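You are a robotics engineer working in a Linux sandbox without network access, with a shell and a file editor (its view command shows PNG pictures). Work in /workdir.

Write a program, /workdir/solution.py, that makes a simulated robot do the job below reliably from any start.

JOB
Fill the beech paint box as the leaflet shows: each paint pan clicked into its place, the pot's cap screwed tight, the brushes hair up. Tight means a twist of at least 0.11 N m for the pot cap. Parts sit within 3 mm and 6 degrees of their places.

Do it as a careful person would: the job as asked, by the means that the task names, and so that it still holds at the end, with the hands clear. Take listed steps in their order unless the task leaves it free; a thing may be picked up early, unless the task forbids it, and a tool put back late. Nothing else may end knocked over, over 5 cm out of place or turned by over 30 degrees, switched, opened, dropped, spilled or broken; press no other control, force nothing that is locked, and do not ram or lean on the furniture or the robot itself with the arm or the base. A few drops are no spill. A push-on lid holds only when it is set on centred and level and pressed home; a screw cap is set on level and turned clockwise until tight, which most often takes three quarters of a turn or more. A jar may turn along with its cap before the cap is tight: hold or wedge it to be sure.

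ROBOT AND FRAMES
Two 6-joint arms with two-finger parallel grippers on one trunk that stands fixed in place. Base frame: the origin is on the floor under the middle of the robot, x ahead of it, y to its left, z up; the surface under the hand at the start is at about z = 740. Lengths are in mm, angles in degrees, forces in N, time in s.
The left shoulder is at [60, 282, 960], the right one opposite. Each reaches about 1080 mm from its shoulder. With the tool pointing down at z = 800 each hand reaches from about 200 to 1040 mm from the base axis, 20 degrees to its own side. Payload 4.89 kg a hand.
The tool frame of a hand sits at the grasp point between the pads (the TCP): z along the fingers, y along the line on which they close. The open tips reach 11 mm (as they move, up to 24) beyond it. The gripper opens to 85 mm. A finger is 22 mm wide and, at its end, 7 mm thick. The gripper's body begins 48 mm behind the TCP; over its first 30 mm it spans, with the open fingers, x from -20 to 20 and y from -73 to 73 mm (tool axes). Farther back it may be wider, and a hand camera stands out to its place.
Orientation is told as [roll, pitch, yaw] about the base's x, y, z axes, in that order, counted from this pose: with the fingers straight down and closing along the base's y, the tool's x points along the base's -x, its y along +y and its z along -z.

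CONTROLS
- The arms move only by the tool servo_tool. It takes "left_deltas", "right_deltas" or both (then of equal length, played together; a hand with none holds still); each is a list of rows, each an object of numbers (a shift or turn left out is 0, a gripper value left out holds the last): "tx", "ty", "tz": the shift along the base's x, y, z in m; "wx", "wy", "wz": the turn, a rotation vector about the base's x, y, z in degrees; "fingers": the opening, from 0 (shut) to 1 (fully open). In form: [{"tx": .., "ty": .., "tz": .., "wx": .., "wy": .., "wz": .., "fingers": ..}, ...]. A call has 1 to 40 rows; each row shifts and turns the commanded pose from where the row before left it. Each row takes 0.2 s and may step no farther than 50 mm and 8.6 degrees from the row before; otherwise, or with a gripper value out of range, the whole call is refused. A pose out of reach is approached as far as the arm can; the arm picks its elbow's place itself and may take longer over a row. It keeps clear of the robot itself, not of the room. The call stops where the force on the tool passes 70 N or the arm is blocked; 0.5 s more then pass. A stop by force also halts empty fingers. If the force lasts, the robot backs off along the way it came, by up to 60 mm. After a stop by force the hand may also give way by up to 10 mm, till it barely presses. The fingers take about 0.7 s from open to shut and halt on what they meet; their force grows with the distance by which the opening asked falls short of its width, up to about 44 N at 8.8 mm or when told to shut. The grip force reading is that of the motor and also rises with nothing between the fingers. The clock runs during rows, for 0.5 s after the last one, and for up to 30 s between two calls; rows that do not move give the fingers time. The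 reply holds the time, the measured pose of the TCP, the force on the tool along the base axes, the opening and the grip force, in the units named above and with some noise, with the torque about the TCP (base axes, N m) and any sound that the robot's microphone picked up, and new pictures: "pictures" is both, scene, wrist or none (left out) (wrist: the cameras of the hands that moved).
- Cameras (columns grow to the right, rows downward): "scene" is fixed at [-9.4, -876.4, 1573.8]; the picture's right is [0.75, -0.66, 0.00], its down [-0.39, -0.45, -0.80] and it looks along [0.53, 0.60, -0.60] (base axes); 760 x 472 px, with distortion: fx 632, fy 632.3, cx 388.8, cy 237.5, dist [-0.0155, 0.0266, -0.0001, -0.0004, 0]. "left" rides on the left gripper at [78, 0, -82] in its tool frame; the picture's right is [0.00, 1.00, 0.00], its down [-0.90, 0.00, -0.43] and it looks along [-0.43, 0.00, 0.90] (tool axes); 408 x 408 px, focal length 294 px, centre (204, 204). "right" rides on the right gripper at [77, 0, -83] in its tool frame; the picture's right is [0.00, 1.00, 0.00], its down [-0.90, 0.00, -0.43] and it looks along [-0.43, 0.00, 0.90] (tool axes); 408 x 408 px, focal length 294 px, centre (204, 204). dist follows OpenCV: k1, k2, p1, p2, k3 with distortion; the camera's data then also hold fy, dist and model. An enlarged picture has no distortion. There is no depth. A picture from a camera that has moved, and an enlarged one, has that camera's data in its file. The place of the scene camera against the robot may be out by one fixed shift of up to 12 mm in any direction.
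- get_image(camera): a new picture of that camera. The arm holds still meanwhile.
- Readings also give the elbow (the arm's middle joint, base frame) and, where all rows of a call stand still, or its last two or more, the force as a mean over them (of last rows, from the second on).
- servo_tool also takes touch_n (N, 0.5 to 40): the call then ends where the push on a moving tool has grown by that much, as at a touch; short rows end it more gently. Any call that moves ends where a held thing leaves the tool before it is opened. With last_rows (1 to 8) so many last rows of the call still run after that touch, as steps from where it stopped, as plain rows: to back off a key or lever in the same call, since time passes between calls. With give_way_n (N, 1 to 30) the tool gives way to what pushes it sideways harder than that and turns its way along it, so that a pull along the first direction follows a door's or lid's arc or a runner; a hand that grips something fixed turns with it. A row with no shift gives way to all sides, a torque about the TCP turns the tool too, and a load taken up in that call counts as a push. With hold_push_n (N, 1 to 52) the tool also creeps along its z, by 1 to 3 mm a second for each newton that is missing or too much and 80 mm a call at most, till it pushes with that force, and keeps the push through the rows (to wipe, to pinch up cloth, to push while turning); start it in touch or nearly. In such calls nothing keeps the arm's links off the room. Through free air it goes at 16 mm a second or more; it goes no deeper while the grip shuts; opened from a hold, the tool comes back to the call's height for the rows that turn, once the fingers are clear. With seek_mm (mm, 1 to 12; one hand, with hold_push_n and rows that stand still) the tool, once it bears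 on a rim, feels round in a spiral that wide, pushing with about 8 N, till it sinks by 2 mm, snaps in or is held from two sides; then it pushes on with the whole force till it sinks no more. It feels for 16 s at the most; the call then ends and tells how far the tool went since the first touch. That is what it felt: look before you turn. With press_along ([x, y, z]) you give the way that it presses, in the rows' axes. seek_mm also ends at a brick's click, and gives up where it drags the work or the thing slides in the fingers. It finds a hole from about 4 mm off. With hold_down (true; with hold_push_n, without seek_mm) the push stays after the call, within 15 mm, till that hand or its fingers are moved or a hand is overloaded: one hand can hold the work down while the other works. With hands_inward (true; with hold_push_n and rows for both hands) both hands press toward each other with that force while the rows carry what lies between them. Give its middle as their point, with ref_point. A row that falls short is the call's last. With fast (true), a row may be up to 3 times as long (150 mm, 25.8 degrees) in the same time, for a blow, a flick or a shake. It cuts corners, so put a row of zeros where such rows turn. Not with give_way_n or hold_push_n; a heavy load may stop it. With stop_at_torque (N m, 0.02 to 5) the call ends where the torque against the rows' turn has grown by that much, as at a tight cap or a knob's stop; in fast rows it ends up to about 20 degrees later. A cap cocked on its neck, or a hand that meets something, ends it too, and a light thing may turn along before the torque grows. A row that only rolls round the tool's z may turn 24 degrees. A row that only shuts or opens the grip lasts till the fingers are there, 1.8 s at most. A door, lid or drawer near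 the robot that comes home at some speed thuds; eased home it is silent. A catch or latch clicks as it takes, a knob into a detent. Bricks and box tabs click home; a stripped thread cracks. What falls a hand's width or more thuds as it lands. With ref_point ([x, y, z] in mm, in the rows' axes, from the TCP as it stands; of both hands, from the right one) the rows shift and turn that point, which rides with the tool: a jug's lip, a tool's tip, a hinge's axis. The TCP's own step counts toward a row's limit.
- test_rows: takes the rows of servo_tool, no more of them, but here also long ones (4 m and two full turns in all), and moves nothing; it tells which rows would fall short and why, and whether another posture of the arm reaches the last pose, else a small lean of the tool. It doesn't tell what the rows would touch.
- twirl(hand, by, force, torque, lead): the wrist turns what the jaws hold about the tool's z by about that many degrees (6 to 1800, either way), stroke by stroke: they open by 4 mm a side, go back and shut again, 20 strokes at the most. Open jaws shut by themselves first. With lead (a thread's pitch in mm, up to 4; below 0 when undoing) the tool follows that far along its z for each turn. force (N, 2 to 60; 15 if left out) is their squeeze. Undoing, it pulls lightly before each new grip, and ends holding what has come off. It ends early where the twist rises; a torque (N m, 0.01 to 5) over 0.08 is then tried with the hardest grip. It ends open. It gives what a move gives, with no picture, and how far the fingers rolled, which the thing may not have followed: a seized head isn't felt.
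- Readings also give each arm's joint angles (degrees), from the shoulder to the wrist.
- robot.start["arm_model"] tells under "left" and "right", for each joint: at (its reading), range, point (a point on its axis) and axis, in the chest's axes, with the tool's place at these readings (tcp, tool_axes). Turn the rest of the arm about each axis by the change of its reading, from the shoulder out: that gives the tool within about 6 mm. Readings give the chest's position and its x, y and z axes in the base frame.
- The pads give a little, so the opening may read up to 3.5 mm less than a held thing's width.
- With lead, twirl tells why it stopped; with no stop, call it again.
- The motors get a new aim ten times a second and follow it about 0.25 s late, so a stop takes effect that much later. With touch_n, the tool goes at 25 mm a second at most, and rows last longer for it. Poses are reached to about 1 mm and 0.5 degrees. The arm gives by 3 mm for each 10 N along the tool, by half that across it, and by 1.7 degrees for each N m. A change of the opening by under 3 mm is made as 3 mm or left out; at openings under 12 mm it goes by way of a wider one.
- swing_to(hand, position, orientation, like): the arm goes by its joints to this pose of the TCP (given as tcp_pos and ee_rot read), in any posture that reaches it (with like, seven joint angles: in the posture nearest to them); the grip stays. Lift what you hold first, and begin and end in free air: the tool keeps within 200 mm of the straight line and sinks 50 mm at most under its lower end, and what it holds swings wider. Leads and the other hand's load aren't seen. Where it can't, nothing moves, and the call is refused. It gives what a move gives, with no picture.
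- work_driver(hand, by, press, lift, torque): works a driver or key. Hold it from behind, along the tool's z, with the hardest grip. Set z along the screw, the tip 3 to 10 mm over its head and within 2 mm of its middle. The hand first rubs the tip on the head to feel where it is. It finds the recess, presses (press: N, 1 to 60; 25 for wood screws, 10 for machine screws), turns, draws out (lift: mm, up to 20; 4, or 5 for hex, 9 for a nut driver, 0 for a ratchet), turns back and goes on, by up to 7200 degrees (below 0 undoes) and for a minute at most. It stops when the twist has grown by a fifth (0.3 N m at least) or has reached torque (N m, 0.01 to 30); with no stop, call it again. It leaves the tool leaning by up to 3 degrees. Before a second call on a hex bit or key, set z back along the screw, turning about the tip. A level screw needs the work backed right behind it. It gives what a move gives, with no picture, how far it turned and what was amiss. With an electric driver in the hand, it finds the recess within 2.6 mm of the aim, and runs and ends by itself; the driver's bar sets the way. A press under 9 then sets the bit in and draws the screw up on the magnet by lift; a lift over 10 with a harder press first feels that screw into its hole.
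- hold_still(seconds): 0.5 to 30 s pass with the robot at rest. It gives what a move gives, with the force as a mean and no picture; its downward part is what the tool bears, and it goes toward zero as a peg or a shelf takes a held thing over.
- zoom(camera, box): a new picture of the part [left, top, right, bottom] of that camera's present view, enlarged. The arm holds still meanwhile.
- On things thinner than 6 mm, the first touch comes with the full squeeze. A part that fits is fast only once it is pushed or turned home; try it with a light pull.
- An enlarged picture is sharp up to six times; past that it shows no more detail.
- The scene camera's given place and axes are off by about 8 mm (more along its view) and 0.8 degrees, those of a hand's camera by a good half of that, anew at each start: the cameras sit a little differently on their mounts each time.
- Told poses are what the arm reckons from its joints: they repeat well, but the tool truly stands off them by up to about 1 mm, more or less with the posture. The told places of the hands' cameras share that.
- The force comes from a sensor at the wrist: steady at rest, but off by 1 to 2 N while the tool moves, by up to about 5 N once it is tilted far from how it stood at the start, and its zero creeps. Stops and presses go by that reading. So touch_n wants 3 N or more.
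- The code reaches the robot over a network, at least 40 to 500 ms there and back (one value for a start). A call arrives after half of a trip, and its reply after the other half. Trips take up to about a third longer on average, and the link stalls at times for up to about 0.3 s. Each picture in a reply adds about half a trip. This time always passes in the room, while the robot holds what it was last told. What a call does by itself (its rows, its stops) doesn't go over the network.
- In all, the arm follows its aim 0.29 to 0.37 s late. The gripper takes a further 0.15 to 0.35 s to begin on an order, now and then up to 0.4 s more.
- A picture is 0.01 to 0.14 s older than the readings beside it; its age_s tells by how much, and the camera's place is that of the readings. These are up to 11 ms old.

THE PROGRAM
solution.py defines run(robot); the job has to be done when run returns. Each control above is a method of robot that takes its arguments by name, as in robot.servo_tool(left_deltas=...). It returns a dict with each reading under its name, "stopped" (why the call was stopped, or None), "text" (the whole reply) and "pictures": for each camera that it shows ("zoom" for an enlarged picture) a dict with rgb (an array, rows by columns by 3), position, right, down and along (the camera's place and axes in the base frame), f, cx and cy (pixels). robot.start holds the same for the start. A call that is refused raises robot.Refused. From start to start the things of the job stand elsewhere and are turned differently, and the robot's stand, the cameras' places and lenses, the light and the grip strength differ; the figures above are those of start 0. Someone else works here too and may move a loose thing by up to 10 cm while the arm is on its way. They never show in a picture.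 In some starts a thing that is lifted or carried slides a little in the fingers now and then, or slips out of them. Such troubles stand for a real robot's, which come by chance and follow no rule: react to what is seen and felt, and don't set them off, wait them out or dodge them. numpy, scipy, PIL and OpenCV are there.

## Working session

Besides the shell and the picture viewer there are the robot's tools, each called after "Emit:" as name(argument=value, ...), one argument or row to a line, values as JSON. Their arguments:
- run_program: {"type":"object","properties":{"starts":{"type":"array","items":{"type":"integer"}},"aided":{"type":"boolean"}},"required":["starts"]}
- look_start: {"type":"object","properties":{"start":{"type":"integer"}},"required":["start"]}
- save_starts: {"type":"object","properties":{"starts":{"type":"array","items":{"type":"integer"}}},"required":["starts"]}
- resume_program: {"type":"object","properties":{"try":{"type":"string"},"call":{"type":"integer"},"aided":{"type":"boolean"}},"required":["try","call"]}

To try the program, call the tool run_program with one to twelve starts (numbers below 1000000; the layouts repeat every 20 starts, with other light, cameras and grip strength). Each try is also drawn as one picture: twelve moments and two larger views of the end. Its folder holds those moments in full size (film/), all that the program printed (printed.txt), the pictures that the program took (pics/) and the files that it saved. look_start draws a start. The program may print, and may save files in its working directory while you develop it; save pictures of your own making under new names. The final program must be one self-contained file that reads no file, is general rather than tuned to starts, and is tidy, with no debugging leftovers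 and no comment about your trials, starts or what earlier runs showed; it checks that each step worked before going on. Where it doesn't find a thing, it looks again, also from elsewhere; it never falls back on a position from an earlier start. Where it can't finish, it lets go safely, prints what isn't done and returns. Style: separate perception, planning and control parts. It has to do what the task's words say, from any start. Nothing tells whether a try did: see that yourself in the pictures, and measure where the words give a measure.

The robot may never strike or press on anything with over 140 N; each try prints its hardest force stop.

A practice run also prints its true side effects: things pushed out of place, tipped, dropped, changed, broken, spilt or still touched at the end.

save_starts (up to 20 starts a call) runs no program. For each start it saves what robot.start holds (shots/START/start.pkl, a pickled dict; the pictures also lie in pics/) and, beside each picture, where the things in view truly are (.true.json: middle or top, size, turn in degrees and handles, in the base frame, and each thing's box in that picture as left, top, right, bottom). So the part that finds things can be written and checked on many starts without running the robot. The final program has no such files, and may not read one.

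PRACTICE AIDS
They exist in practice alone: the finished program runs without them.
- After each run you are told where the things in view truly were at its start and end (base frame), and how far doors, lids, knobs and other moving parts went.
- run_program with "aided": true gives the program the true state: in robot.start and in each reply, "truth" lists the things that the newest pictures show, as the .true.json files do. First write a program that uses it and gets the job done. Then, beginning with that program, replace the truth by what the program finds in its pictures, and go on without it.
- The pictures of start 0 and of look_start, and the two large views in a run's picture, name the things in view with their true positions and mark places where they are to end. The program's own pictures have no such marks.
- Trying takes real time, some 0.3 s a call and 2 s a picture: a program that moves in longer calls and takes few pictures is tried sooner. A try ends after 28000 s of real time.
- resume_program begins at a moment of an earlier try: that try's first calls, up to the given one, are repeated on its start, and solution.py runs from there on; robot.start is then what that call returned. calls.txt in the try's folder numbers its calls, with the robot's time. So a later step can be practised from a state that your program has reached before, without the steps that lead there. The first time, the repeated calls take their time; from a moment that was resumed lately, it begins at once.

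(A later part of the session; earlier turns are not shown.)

Emit:
run_program(
  starts=[0,1,2,3],
  aided=true,
)

```text
start 0: the program ran to its end; ended at 5034 s after 2348 calls; force stops 0; side effects: none; picture: runs/014_start0/film.png
truly, at the start (base frame, mm): beech paint box middle [682.0, 7.0, 763.0], turned 101.0 degrees; red paintbrush middle [752.0, -280.0, 756.0], turned -176.0 degrees; green paintbrush middle [801.0, -273.0, 756.0], turned 8.0 degrees; mixing dish middle [656.0, -218.0, 748.0], turned -136.0 degrees; square water pot middle [884.0, -345.0, 762.0], turned 105.0 degrees; block eraser middle [572.0, -172.0, 748.0], turned 151.0 degrees; yellow paint pan middle [846.0, 403.0, 745.0], turned 40.0 degrees; orange paint pan middle [778.0, 237.0, 745.0], turned 154.0 degrees; red paint pan middle [849.0, 102.0, 745.0], turned 100.0 degrees; pink paint pan middle [561.0, 240.0, 745.0], turned 120.0 degrees; purple paint pan middle [717.0, 228.0, 745.0], turned -91.0 degrees; blue paint pan middle [778.0, 305.0, 745.0], turned -109.0 degrees; teal paint pan middle [563.0, 421.0, 745.0], turned -152.0 degrees; green paint pan middle [922.0, 288.0, 745.0], turned 117.0 degrees; beige paint pan middle [639.0, 231.0, 745.0], turned 33.0 degrees; brown paint pan middle [816.0, -19.0, 745.0], turned -4.0 degrees
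truly, at the end (base frame, mm): beech paint box middle [717.0, -2.0, 763.0], turned 116.0 degrees; green paintbrush middle [695.0, -82.0, 828.0], turned -82.0 degrees; mixing dish middle [711.0, 89.0, 763.0], turned -141.0 degrees; square water pot middle [650.0, 57.0, 770.0], turned 115.0 degrees; block eraser middle [666.0, -31.0, 763.0], turned 116.0 degrees; yellow paint pan middle [753.0, -97.0, 766.0], turned -63.0 degrees; orange paint pan middle [743.0, -76.0, 766.0], turned 116.0 degrees; red paint pan middle [733.0, -56.0, 766.0], turned 117.0 degrees; pink paint pan middle [723.0, -36.0, 766.0], turned 117.0 degrees; purple paint pan middle [712.0, -16.0, 766.0], turned -64.0 degrees; blue paint pan middle [702.0, 5.0, 766.0], turned -64.0 degrees; teal paint pan middle [802.0, -72.0, 766.0], turned 117.0 degrees; green paint pan middle [792.0, -52.0, 766.0], turned 117.0 degrees; beige paint pan middle [782.0, -32.0, 766.0], turned 116.0 degrees; brown paint pan middle [772.0, -11.0, 766.0], turned -63.0 degrees; grey paint pan middle [762.0, 9.0, 766.0], turned -64.0 degrees
orange pan: it slid in the fingers
green pan: it slipped out of the fingers
pot: it slid in the fingers
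red brush: the box is not where it was
red brush: the box is not where it was
red brush: the box is not where it was
red brush: the fingers did not get hold of it
red brush: the box is not where it was
red brush: the box is not where it was
red brush: the box is not where it was
red brush: the box is not where it was
red brush: the box is not where it was
green brush: it does not sit in its place
green brush: the arm did not get where it was sent
green brush: the arm did not get where it was sent
green brush: it is nowhere to be seen
green brush: it is nowhere to be seen
green brush: it is nowhere to be seen
green brush: it is nowhere to be seen
green brush: it is nowhere to be seen
green brush: it is nowhere to be seen
red brush: the box is not where it was
red brush: the box is not where it was
green brush: it is nowhere to be seen
green brush: it is nowhere to be seen
green brush: it is nowhere to be seen
green brush: it is nowhere to be seen
green brush: it is nowhere to be seen
green brush: it is nowhere to be seen
green brush: it is nowhere to be seen
green brush: it is nowhere to be seen
green brush: it is nowhere to be seen
green brush: it is nowhere to be seen
green brush: it is nowhere to be seen
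green brush: it is nowhere to be seen
green brush: it is nowhere to be seen
green brush: it is nowhere to be seen
green brush: it is nowhere to be seen
green brush: it is nowhere to be seen
green brush: it is nowhere to be seen
green brush: it is nowhere to be seen
Not done: pot, red brush, green brush
cpu 1061.169406796 clock 5033.3 pics 1105

start 1: the program ran to its end; ended at 1057 s after 659 calls; force stops 0; side effects: none; picture: runs/014_start1/film.png
truly, at the start (base frame, mm): beech paint box middle [682.0, -60.0, 763.0], turned -89.0 degrees; red paintbrush middle [690.0, -356.0, 756.0], turned -157.0 degrees; green paintbrush middle [734.0, -334.0, 756.0], turned 27.0 degrees; mixing dish middle [569.0, -272.0, 748.0], turned 158.0 degrees; square water pot middle [582.0, -357.0, 762.0], turned 91.0 degrees; block eraser middle [699.0, -518.0, 748.0], turned 75.0 degrees; yellow paint pan middle [785.0, 401.0, 745.0], turned 142.0 degrees; orange paint pan middle [721.0, 360.0, 745.0], turned -139.0 degrees; red paint pan middle [722.0, 225.0, 745.0], turned -90.0 degrees; pink paint pan middle [938.0, 156.0, 745.0], turned -111.0 degrees; purple paint pan middle [551.0, 241.0, 745.0], turned 113.0 degrees; blue paint pan middle [660.0, -247.0, 745.0], turned 90.0 degrees; teal paint pan middle [655.0, 101.0, 745.0], turned -86.0 degrees; green paint pan middle [453.0, 83.0, 745.0], turned -141.0 degrees; beige paint pan middle [712.0, 125.0, 745.0], turned -29.0 degrees; brown paint pan middle [724.0, -242.0, 745.0], turned -73.0 degrees
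truly, at the end (base frame, mm): beech paint box middle [684.0, -60.0, 763.0], turned -89.0 degrees; red paintbrush middle [741.0, 45.0, 829.0], turned -37.0 degrees; green paintbrush middle [742.0, 2.0, 828.0], turned 1.0 degrees; mixing dish middle [651.0, -144.0, 763.0], turned -166.0 degrees; square water pot middle [721.0, -141.0, 770.0], turned 91.0 degrees; block eraser middle [743.0, -54.0, 763.0], turned 91.0 degrees; yellow paint pan middle [692.0, 41.0, 766.0], turned 92.0 degrees; orange paint pan middle [693.0, 19.0, 766.0], turned -89.0 degrees; red paint pan middle [693.0, -4.0, 766.0], turned -89.0 degrees; pink paint pan middle [694.0, -27.0, 766.0], turned -89.0 degrees; purple paint pan middle [694.0, -49.0, 766.0], turned 91.0 degrees; blue paint pan middle [695.0, -72.0, 766.0], turned 92.0 degrees; teal paint pan middle [637.0, 40.0, 766.0], turned -89.0 degrees; green paint pan middle [638.0, 17.0, 766.0], turned -88.0 degrees; beige paint pan middle [638.0, -5.0, 766.0], turned -88.0 degrees; brown paint pan middle [639.0, -28.0, 766.0], turned -89.0 degrees
green pan: it is not where it was
grey pan: it slid in the fingers
cap: it slid in the fingers
red brush: it slid in the fingers
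Not done: pot, red brush, green brush
cpu 97.321586971 clock 1056.4 pics 296

start 2: the program ran to its end; ended at 1255 s after 746 calls; force stops 0; side effects: none; picture: runs/014_start2/film.png
truly, at the start (base frame, mm): beech paint box middle [583.0, 57.0, 763.0], turned -162.0 degrees; red paintbrush middle [596.0, -200.0, 756.0], turned -174.0 degrees; green paintbrush middle [644.0, -192.0, 756.0], turned 10.0 degrees; mixing dish middle [480.0, -111.0, 748.0], turned -148.0 degrees; square water pot middle [661.0, -347.0, 762.0], turned 152.0 degrees; block eraser middle [436.0, -226.0, 748.0], turned 78.0 degrees; yellow paint pan middle [686.0, 272.0, 745.0], turned -110.0 degrees; orange paint pan middle [733.0, 361.0, 745.0], turned -62.0 degrees; red paint pan middle [527.0, 477.0, 745.0], turned 101.0 degrees; pink paint pan middle [694.0, -93.0, 745.0], turned 143.0 degrees; purple paint pan middle [627.0, 206.0, 745.0], turned -71.0 degrees; blue paint pan middle [538.0, 252.0, 745.0], turned 121.0 degrees; teal paint pan middle [646.0, 377.0, 745.0], turned 84.0 degrees; green paint pan middle [587.0, 341.0, 745.0], turned -110.0 degrees; beige paint pan middle [545.0, 198.0, 745.0], turned 99.0 degrees; brown paint pan middle [855.0, 239.0, 745.0], turned -116.0 degrees
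truly, at the end (base frame, mm): beech paint box middle [583.0, 56.0, 763.0], turned -162.0 degrees; red paintbrush middle [699.0, 32.0, 829.0], turned -32.0 degrees; green paintbrush middle [659.0, 18.0, 828.0], turned 24.0 degrees; mixing dish middle [494.0, 65.0, 763.0], turned -137.0 degrees; square water pot middle [515.0, -2.0, 770.0], turned -164.0 degrees; block eraser middle [605.0, 3.0, 763.0], turned 18.0 degrees; yellow paint pan middle [683.0, 77.0, 766.0], turned -162.0 degrees; orange paint pan middle [661.0, 70.0, 766.0], turned -162.0 degrees; red paint pan middle [640.0, 63.0, 766.0], turned 18.0 degrees; pink paint pan middle [618.0, 56.0, 766.0], turned -162.0 degrees; purple paint pan middle [596.0, 50.0, 766.0], turned -162.0 degrees; blue paint pan middle [575.0, 43.0, 766.0], turned 18.0 degrees; teal paint pan middle [666.0, 130.0, 766.0], turned 18.0 degrees; green paint pan middle [644.0, 123.0, 766.0], turned -162.0 degrees; beige paint pan middle [623.0, 116.0, 766.0], turned 18.0 degrees; brown paint pan middle [601.0, 109.0, 766.0], turned -162.0 degrees
green brush: the box is not where it was
green brush: the box is not where it was
green brush: it slid in the fingers
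green brush: it slid in the fingers
green brush: it slid in the fingers
Not done: pot, red brush, green brush
cpu 117.22002601 clock 1254.4 pics 326

start 3: the program ran to its end; ended at 1187 s after 845 calls; force stops 0; side effects: none; picture: runs/014_start3/film.png
truly, at the start (base frame, mm): beech paint box middle [587.0, 30.0, 763.0], turned -90.0 degrees; red paintbrush middle [554.0, -182.0, 756.0], turned 173.0 degrees; green paintbrush middle [603.0, -185.0, 756.0], turned -2.0 degrees; mixing dish middle [669.0, -236.0, 748.0], turned -160.0 degrees; square water pot middle [372.0, -1.0, 762.0], turned -134.0 degrees; block eraser middle [470.0, -181.0, 748.0], turned 107.0 degrees; yellow paint pan middle [595.0, 217.0, 745.0], turned -110.0 degrees; orange paint pan middle [519.0, 508.0, 745.0], turned -167.0 degrees; red paint pan middle [471.0, 145.0, 745.0], turned 48.0 degrees; pink paint pan middle [400.0, 282.0, 745.0], turned -154.0 degrees; purple paint pan middle [609.0, 442.0, 745.0], turned -51.0 degrees; blue paint pan middle [555.0, 433.0, 745.0], turned 136.0 degrees; teal paint pan middle [658.0, 358.0, 745.0], turned -148.0 degrees; green paint pan middle [690.0, 128.0, 745.0], turned -172.0 degrees; beige paint pan middle [646.0, 218.0, 745.0], turned 3.0 degrees; brown paint pan middle [779.0, 361.0, 745.0], turned -132.0 degrees
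truly, at the end (base frame, mm): beech paint box middle [588.0, 30.0, 763.0], turned -90.0 degrees; red paintbrush middle [554.0, -182.0, 756.0], turned 173.0 degrees; green paintbrush middle [603.0, -185.0, 756.0], turned -2.0 degrees; mixing dish middle [552.0, -52.0, 763.0], turned -147.0 degrees; square water pot middle [622.0, -53.0, 770.0], turned 180.0 degrees; block eraser middle [647.0, 34.0, 763.0], turned -90.0 degrees; yellow paint pan middle [599.0, 131.0, 766.0], turned -90.0 degrees; orange paint pan middle [598.0, 108.0, 766.0], turned 90.0 degrees; red paint pan middle [598.0, 86.0, 766.0], turned 90.0 degrees; pink paint pan middle [598.0, 63.0, 766.0], turned -90.0 degrees; purple paint pan middle [598.0, 40.0, 766.0], turned -90.0 degrees; blue paint pan middle [598.0, 18.0, 766.0], turned 90.0 degrees; teal paint pan middle [544.0, 131.0, 766.0], turned -90.0 degrees; green paint pan middle [543.0, 109.0, 766.0], turned 90.0 degrees; beige paint pan middle [543.0, 86.0, 766.0], turned -90.0 degrees; brown paint pan middle [543.0, 63.0, 766.0], turned -90.0 degrees
pink pan: the fingers did not get hold of it
pink pan: there is no clear way for the arm
green pan: it slid in the fingers
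green pan: it slid in the fingers
green pan: it slid in the fingers
eraser: it slid in the fingers
eraser: it slid in the fingers
eraser: it does not go in
eraser: it slid in the fingers
cap: the arm did not get where it was sent
cap: the arm did not get where it was sent
cap: the arm did not get where it was sent
cap: the arm did not get where it was sent
cap: the arm did not get where it was sent
cap: the arm did not get where it was sent
cap: the arm did not get where it was sent
cap: the arm did not get where it was sent
cap: the arm did not get where it was sent
Stopped: the arm did not get where it was sent
The hands could not be parked: the arm did not get where it was sent
Not done: cap, red brush, green brush
cpu 149.075124951 clock 1187.4 pics 360
```

```bash
cd /workdir/runs && grep -n "checkpoint" 014_start1/log.txt | tail -12; awk '/checkpoint .* eraser/{f=1} f' 014_start1/log.txt | grep -v "  judge" | cut -c1-220 | head -170
```

```text
315:[669s p207] checkpoint 453 pot
327:[694s p214] checkpoint 471 cap
395:[865s p242] checkpoint 554 red brush
439:[963s p262] checkpoint 604 green brush
451:[992s p269] checkpoint 622 inspect
491:[1005s p278] checkpoint 634 pot
492:[1005s p278] checkpoint 634 red brush
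493:[1005s p278] checkpoint 634 inspect
533:[1026s p287] checkpoint 646 pot
534:[1026s p287] checkpoint 646 red brush
535:[1026s p287] checkpoint 646 green brush
536:[1026s p287] checkpoint 646 inspect
[616s p193] checkpoint 416 eraser
[616s p193] plan eraser right True [  0.     0.    30.76   0.   180.     0.  ] 18 [742.26 -54.73 763.05]
[623s p194] lying eraser 0.79 1.0 [-0.28  0.08  0.09 -0.01  0.    0.04]
[629s p194] gripped [699.6, -517.7, 770.6] [0.3, 0.3, 74.7] F [-0.4, 0.2, 0.7] M [-0.01, -0.07, 0.0] gap 16.7 28.3 |  
[629s p195] grip 0.58 87 [-0.06  1.1   0.   -0.   -0.01  0.02] [ -0.53   1.09  30.55   0.36 179.85   0.09]
[635s p196] load 0.53 0.3 0.09 [-0.01 -0.3  -0.    0.    0.   -0.09]
[635s p197] box 0.81 931 [-0.2  -0.54  0.48 -0.16  0.17 -0.07]
[638s p198] load 0.63 0.32 0.21 [ 0.02 -0.32  0.02 -0.   -0.04 -0.21]
[638s p199] box 0.88 523 [ 0.06  0.1  -0.12  0.03 -0.02  0.07]
[638s p199] miss [ 0.15 -0.07  9.63 -0.33  0.06 -0.18]
[641s p199] touch at 0.2 [742.7, -54.5, 785.5] [-0.2, 0.3, 90.7] F [0.2, 0.1, 0.7] M [0.01, -0.02, 0.0] gap 16.7 28.4 | stopped in row 6 (right hand): the force on the tool changed by as muc 
[643s p200] seated 0.9 96 1.0 [-0.12 -0.64  0.07 -0.05 -0.06 -0.02]
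[645s p200] checkpoint 435 dish
[645s p200] plan dish right True [   0.      0.     28.05   46.59 -173.87   -0.  ] 48 [ 649.56 -143.68  763.73]
[649s p201] lying dish 0.8 1.0 [-0.14 -0.54  0.07  0.06 -0.07 -6.16]
[655s p201] gripped [569.7, -271.5, 768.1] [0.3, -0.2, 24.8] F [-0.1, -0.1, 0.3] M [-0.01, -0.02, 0.0] gap 47.5 28.9 |  
[655s p202] grip 0.76 322 [-0.38 -0.07 -0.08 -0.15  0.19  0.13] [   0.55    0.11   27.95   46.47 -173.83   -0.38]
[659s p203] load 0.71 0.05 0.1 [-0.   -0.   -0.05 -0.07  0.06  0.05]
[659s p204] box 0.91 814 [-0.19  0.17  0.06  0.12  0.14 -0.04]
[662s p205] load 0.76 0.04 0.15 [-0.02 -0.01 -0.04 -0.07  0.06 -0.11]
[662s p206] box 0.92 626 [ 0.07 -0.18  0.2  -0.07  0.19  0.04]
[662s p206] miss [ 0.26 -0.3   9.33 -0.1  -0.11 -0.  ]
[665s p206] touch at 0.3 [650.5, -142.7, 783.2] [0.3, -0.4, 60.8] F [0.0, 0.3, -0.1] M [-0.02, -0.03, 0.0] gap 47.5 28.7 | stopped in row 5 (right hand): the force on the tool changed by as muc 
[668s p207] seated 0.94 279 0.98 [ 0.48  0.05  0.09 -0.13 -0.01 -0.08]
[669s p207] checkpoint 453 pot
[669s p207] plan pot right True [  0.     0.    36.89   0.   180.     0.  ] 36 [ 719.61 -142.29  770.01]
[672s p208] lying pot 0.68 1.0 [-0.25 -0.21  0.13  0.04  0.    0.09]
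[679s p208] gripped [581.7, -357.5, 776.9] [0.1, -0.2, 0.3] F [0.1, 0.1, 0.5] M [-0.05, 0.0, 0.0] gap 35.9 28.3 |  
[679s p209] grip 0.72 265 [ 0.06  0.13  0.03  0.01  0.02 -0.06] [  -0.43    0.16   36.77    0.09 -179.91    0.15]
[684s p210] load 0.72 0.04 0.37 [-0.03 -0.03  0.02  0.01  0.   -0.37]
[684s p211] box 0.97 692 [-0.5  -0.02 -0.34  0.1  -0.29 -0.01]
[686s p212] load 0.72 0.06 0.38 [-0.06 -0.02  0.02  0.01  0.03 -0.38]
[686s p213] box 0.98 413 [-0.03 -0.03 -0.18 -0.05 -0.04 -0.05]
[686s p213] miss [ 0.24 -0.09 16.12  0.35  0.01  0.11]
[690s p213] touch at 0.1 [719.5, -141.9, 785.0] [0.3, -0.1, 1.2] F [0.1, 0.3, 0.6] M [-0.02, -0.02, 0.0] gap 35.9 28.3 | stopped in row 8 (right hand): the force on the tool changed by as muc 
[692s p214] seated 0.89 281 1.0 [-0.09 -0.49  0.15 -0.    0.84 -0.04]
[694s p214] checkpoint 471 cap
[694s p214] plan cap right True [   1.82   -3.16   30.04  -86.04 -149.02   -6.77] 34 [ 719.32 -142.14  789.99]
[699s p215] lying cap 0.72 0.88 [ 0.18 -0.3   0.3   0.   -0.01 -8.95]
[705s p215] gripped [857.5, -451.7, 770.5] [-0.1, 8.7, -68.9] F [0.1, 0.2, 0.3] M [-0.02, -0.02, -0.01] gap 34.3 29.2 |  
[705s p216] grip 0.73 213 [ 0.18  0.04 -0.    0.02  0.02 -0.18] [ -0.77   0.18  30.14  86.04 149.33   6.46]
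[712s p217] load 0.72 1.29 0.1 [ 0.62 -1.12 -0.02  0.06  0.07 -0.05]
[712s p218] box 0.85 922 [-0.11  0.31 -0.13  0.01  0.08  0.17]
[712s p218] TROUBLE cap it slid in the fingers
[723s p218] set down [857.7, -451.2, 770.7] [0.6, 8.8, -68.4] F [-0.3, 0.4, 0.0] M [-0.05, -0.07, 0.0] gap 34.0 28.9 | stopped in row 15 (right hand): the force on the tool changed by as mu 
[731s p221] view_box 0.88 [ 0.34 -0.02  0.01  0.1  -0.01 -0.08]
[731s p221] find cap [ 856.75 -447.63  748.01] 105
[742s p224] locate cap evidence 245 [ 857.24 -448.51  747.19] up [0.02 0.02 1.  ]
[756s p227] locate cap evidence 173 [ 857.13 -448.5   747.62] up [0.01 0.01 1.  ]
[756s p227] plan cap right True [   0.     -3.65   30.04 -122.59 -122.59   -9.65] 34 [ 719.81 -142.25  790.05]
[763s p228] lying cap 0.72 0.93 [-0.09 -0.5   0.29 -0.01  0.   -8.42]
[770s p228] gripped [858.1, -452.6, 770.8] [0.0, 9.0, -83.1] F [0.0, 0.3, 0.4] M [-0.03, -0.03, -0.01] gap 34.3 28.4 |  
[770s p229] grip 0.69 214 [ 0.15 -0.17  0.01 -0.01 -0.01  0.  ] [ -1.1    0.15  30.58 122.51 122.57   9.69]
[776s p230] load 0.73 0.03 0.04 [ 0.   -0.03  0.01  0.02  0.    0.03]
[776s p231] box 0.9 849 [-0.24 -0.04 -0.44  0.16  0.11  0.05]
[779s p232] load 0.73 0.05 0.06 [ 0.04  0.02 -0.01  0.06  0.02 -0.  ]
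[779s p233] box 0.92 694 [ 0.08  0.11  0.33  0.06 -0.12  0.03]
[779s p233] miss [ 0.39 -0.62 11.47  0.   -0.01  0.  ]
[782s p234] load 0.75 0.03 0.08 [ 0.03  0.02 -0.01  0.08  0.01  0.01]
[782s p235] box 0.95 706 [ 0.05 -0.02  0.01 -0.01  0.04 -0.  ]
[782s p235] miss [-0.33  0.31 12.51 -0.02 -0.01 -0.  ]
[784s p235] touch at 9.3 [720.3, -145.4, 822.6] [0.2, 9.0, -69.1] F [-0.6, 0.7, 0.7] M [-0.09, -0.1, -0.01] gap 34.3 28.7 | stopped in row 3 (right hand): the force on the tool changed by as muc 
[787s p236] load 0.75 0.02 0.03 [ 0.02  0.    0.01  0.03 -0.    0.  ]
[787s p237] box 0.93 689 [ 0.11 -0.06 -0.25 -0.   -0.03 -0.02]
[787s p237] miss [ 0.58 -0.58 11.61  0.01 -0.01  0.  ]
[790s p238] load 0.75 0.02 0.04 [ 0.02  0.    0.01  0.02  0.01 -0.03]
[790s p239] box 0.93 702 [-0.32  0.06  0.13  0.03  0.03  0.02]
[790s p239] miss [-0.16  0.35 11.91 -0.01  0.01  0.  ]
[792s p239] touch at 8.9 [720.5, -145.3, 822.5] [0.2, 9.0, -69.1] F [-0.2, 0.6, 1.3] M [-0.1, -0.02, 0.0] gap 34.3 28.7 | stopped in row 3 (right hand): the force on the tool changed by as muc 
[795s p240] load 0.74 0.03 0.1 [ 0.01 -0.02  0.02 -0.04 -0.01  0.09]
[795s p241] box 0.93 704 [-0.02 -0.02 -0.06 -0.03 -0.01  0.01]
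[795s p241] miss [ 0.13  0.3  12.37 -0.01 -0.02 -0.  ]
[798s p241] touch at 6.0 [720.8, -145.2, 819.1] [0.2, 9.0, -69.1] F [-0.1, 0.6, 1.0] M [-0.05, -0.05, -0.01] gap 34.3 28.5 | stopped in row 4 (right hand): the force on the tool changed by as muc 
[802s p241] stroke 15 j6 170 h 5.1 [716.3, -143.2, 818.2] [0.0, 9.1, -158.8] F [-3.0, -0.8, 7.0] M [-0.03, -0.04, 0.0] gap 34.3 28.7 |  
[819s p241] regripped [715.6, -141.2, 818.0] [0.0, 9.0, 177.2] F [-0.2, 0.1, 0.4] M [0.01, -0.04, -0.01] gap 34.3 28.8 |  
[832s p241] stroke 56 j6 170 h 2.4 [716.4, -143.3, 815.3] [0.0, 9.3, -158.6] F [-2.6, -0.2, 6.4] M [-0.05, 0.06, 0.01] gap 34.3 29.0 |  
[849s p241] regripped [715.9, -141.7, 815.8] [0.2, 9.1, 177.1] F [-0.3, 0.6, 0.5] M [-0.06, -0.04, -0.03] gap 34.3 28.5 |  
[860s p241] stroke 56 j6 118 h -0.0 [719.5, -145.5, 813.4] [0.0, 9.0, -108.8] F [-0.1, 0.2, 1.1] M [-0.06, -0.01, -0.01] gap 34.3 29.1 | stopped in row 9 (right hand): the torque grew by the amount asked; th 
[862s p241] tight j6 122 h -0.4 [719.5, -145.0, 813.0] [0.2, 9.1, -112.9] F [-0.5, 0.1, 0.8] M [-0.07, -0.06, -0.02] gap 34.3 28.8 | stopped in row 4 (right hand): the torque grew by the amount asked; th 
[865s p242] seated 0.83 174 0.58 [ 1.86 -0.09  0.    0.67 -0.72 -0.06]
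[865s p242] checkpoint 554 red brush
[865s p242] plan red brush right True [  17.05    0.     60.69   -0.   -117.     -0.  ] 9 [740.68  45.28 825.5 ]
[872s p243] lying red brush 0.78 0.99 [ 0.35  0.45  0.13 -0.03 -0.12  0.  ]
[878s p243] gripped [688.5, -350.8, 772.8] [0.5, -26.9, 114.2] F [-0.3, 0.6, -0.2] M [-0.07, -0.07, 0.0] gap 8.4 28.6 |  
[878s p244] grip 0.46 182 [ 0.01 -0.52 -0.04 -0.23 -0.01 -0.  ] [-46.84  -0.22  42.78   0.35 116.84   0.16]
[885s p245] load 0.45 0.87 0.01 [ 0.02  0.39 -0.77 -0.   -0.01 -0.  ]
[885s p246] box 0.93 611 [ 0.16  0.26 -0.13 -0.19  0.08  0.15]
[885s p246] TROUBLE red brush it slid in the fingers
[895s p246] set down [688.9, -352.0, 773.0] [0.6, -26.6, 114.7] F [0.1, 0.9, -0.6] M [-0.03, 0.02, 0.03] gap 8.4 28.8 | stopped in row 15 (right hand): the force on the tool changed by as mu 
[902s p249] view_box 0.77 [ 0.21  0.38  0.66  0.14  0.09 -0.01]
[902s p249] find red brush [ 690.73 -355.97  756.11] 105
[912s p252] locate red brush evidence 315 [ 690.78 -355.57  755.51] up [ 0.92 -0.38 -0.01]
[932s p255] locate red brush evidence 318 [ 690.52 -355.67  755.75] up [ 0.91 -0.42 -0.  ]
[932s p255] plan red brush right True [  17.05    0.     60.69   -0.   -117.     -0.  ] 9 [741.37  45.09 825.55]
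[940s p256] lying red brush 0.73 0.98 [ 0.32 -0.01  0.34 -0.01 -0.11  0.  ]
[945s p256] gripped [688.4, -351.1, 772.5] [-0.1, -26.9, 115.1] F [0.0, 0.4, -0.9] M [0.01, -0.01, 0.01] gap 8.4 28.7 |  
[945s p257] grip 0.42 182 [ 0.03  0.36 -0.2   0.   -0.02  0.  ] [-47.08   0.28  42.49  -0.27 116.85  -0.07]
[951s p258] load 0.49 0.59 0.14 [-0.01 -0.47 -0.5  -0.14  0.01  0.  ]
[951s p259] box 0.94 637 [-0.08 -0.09 -0.48  0.04  0.11 -0.  ]
[954s p260] load 0.47 0.64 0.14 [ 0.   -0.52 -0.53 -0.14  0.    0.  ]
[954s p261] box 0.93 704 [-0.09 -0.19  0.34 -0.02  0.06  0.04]
[954s p261] miss [-0.29  0.18 29.08 -0.18 -0.05 -0.  ]
[958s p261] touch at 3.4 [726.7, 52.9, 825.1] [-0.4, 63.1, 151.0] F [0.2, -0.8, 1.6] M [0.07, 0.07, 0.07] gap 8.4 29.2 | stopped in row 11 (right hand): the force on the tool changed by as mu 
[961s p262] seated 0.72 169 0.74 [-1.    0.23  0.01 -0.09  0.16 -0.08]
[963s p262] checkpoint 604 green brush
[963s p262] plan green brush right True [  17.05    0.     60.69   -0.   -117.     -0.  ] 9 [742.11   2.04 824.25]
[968s p263] lying green brush 0.69 0.98 [ 0.26 -0.4  -0.06 -0.22 -0.07 -0.  ]
[974s p263] gripped [733.1, -330.9, 773.7] [0.1, -27.0, 114.5] F [-0.3, 1.0, -0.7] M [-0.09, -0.05, 0.0] gap 8.4 29.0 |  
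[974s p264] grip 0.44 185 [ 0.    0.21  0.2  -0.1  -0.    0.  ] [-46.89   0.29  43.74  -0.05 117.02   0.02]
[981s p265] load 0.42 0.3 0.04 [-0.   -0.33  0.08 -0.04  0.01  0.  ]
[981s p266] box 0.87 253 [ 0.06 -0.17  0.17 -0.05 -0.17 -0.08]
[984s p267] load 0.48 0.29 0.15 [-0.   -0.45  0.04 -0.15  0.01  0.  ]
[984s p268] box 0.89 278 [ 0.22  0.06 -0.05  0.01 -0.    0.03]
[984s p268] miss [-0.39 -0.12 30.17 -0.37 -0.09 -0.  ]
[988s p268] touch at 3.1 [724.9, 4.8, 824.9] [-0.5, 62.9, 170.7] F [-1.1, -0.4, 1.0] M [0.03, -0.01, 0.06] gap 8.4 28.7 | stopped in row 12 (right hand): the force on the tool changed by as mu 
[990s p269] seated 0.77 171 0.35 [-0.57 -0.5   0.01 -0.37  0.58  0.04]
[992s p269] checkpoint 622 inspect
[995s p272] view_box 0.81 [-0.59  0.05  0.16  0.06  0.21  0.06]
[999s p275] view_box 0.79 [-0.32  0.43  0.1   0.28  0.21  0.04]
[1005s p278] view_box 0.85 [-0.21  0.34  0.2   0.42  0.1   0.04]
[1005s p278] at_home yellow pan 212 [0.01 0.16 0.97]
[1005s p278] at_home orange pan 258 [0.05 0.2  0.84]
[1005s p278] at_home red pan 291 [0.1  0.19 0.73]
[1005s p278] at_home pink pan 414 [0.18 0.23 0.91]
[1005s p278] at_home purple pan 475 [0.2  0.24 0.59]
[1005s p278] at_home blue pan 500 [0.25 0.25 0.48]
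[1005s p278] at_home teal pan 290 [0.05 0.38 1.31]
[1005s p278] at_home green pan 215 [0.13 0.45 1.45]
[1005s p278] at_home beige pan 250 [0.17 0.6  1.64]
[1005s p278] at_home brown pan 466 [0.22 0.49 0.96]
[1005s p278] at_home grey pan 496 [0.33 0.48 1.  ]
[1005s p278] at_home black pan 481 [0.31 0.46 0.52]
[1005s p278] at_home eraser 81 [ 1.63 -0.02  4.67]
[1005s p278] at_home dish 701 [0.38 0.19 0.17]
[1005s p278] at_home pot 0 [ 0.41 -1.18  0.85]
[1005s p278] at_home cap 330 [ 0.92 -0.02  1.01]
[1005s p278] at_home red brush 156 [0.67 2.97 0.11]
[1005s p278] at_home green brush 181 [0.61 1.14 0.42]
[1005s p278] checkpoint 634 pot
[1005s p278] checkpoint 634 red brush
[1005s p278] checkpoint 634 inspect
[1014s p281] view_box 0.85 [-0.29  0.04 -0.51  0.13  0.05 -0.  ]
[1021s p284] view_box 0.83 [ 0.05 -0.05 -0.21  0.3   0.1  -0.  ]
[1026s p287] view_box 0.85 [-0.2  -0.01  0.34 -0.01  0.09  0.01]
[1026s p287] at_home yellow pan 205 [0.08 0.22 0.66]
[1026s p287] at_home orange pan 286 [0.02 0.25 0.63]
[1026s p287] at_home red pan 478 [0.07 0.36 0.36]
[1026s p287] at_home pink pan 424 [0.08 0.33 0.62]
[1026s p287] at_home purple pan 486 [0.11 0.35 0.33]
[1026s p287] at_home blue pan 485 [0.2  0.32 0.41]
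[1026s p287] at_home teal pan 265 [0.11 0.43 0.47]
[1026s p287] at_home green pan 267 [0.06 0.47 0.55]
[1026s p287] at_home beige pan 193 [0.19 0.37 1.07]
[1026s p287] at_home brown pan 298 [0.13 0.48 0.53]
[1026s p287] at_home grey pan 440 [0.16 0.52 0.45]
[1026s p287] at_home black pan 475 [0.23 0.47 0.32]
[1026s p287] at_home eraser 114 [ 1.44 -0.16  3.83]
[1026s p287] at_home dish 615 [0.33 0.19 0.12]
[1026s p287] at_home pot 0 [ 0.45 -0.8   0.44]
[1026s p287] at_home cap 348 [1.01 0.06 0.88]
[1026s p287] at_home red brush 136 [0.8  3.5  0.53]
[1026s p287] at_home green brush 227 [0.46 3.48 0.27]
[1026s p287] checkpoint 646 pot
[1026s p287] checkpoint 646 red brush
[1026s p287] checkpoint 646 green brush
[1026s p287] checkpoint 646 inspect
[1037s p290] view_box 0.84 [-0.15  0.11 -0.21  0.1   0.13  0.01]
[1043s p293] view_box 0.81 [ 0.11  0.11 -0.14  0.19  0.09  0.02]
[1048s p296] view_box 0.86 [ 0.32 -0.08  0.38 -0.04  0.08 -0.01]
[1048s p296] at_home yellow pan 239 [0.07 0.28 0.97]
```

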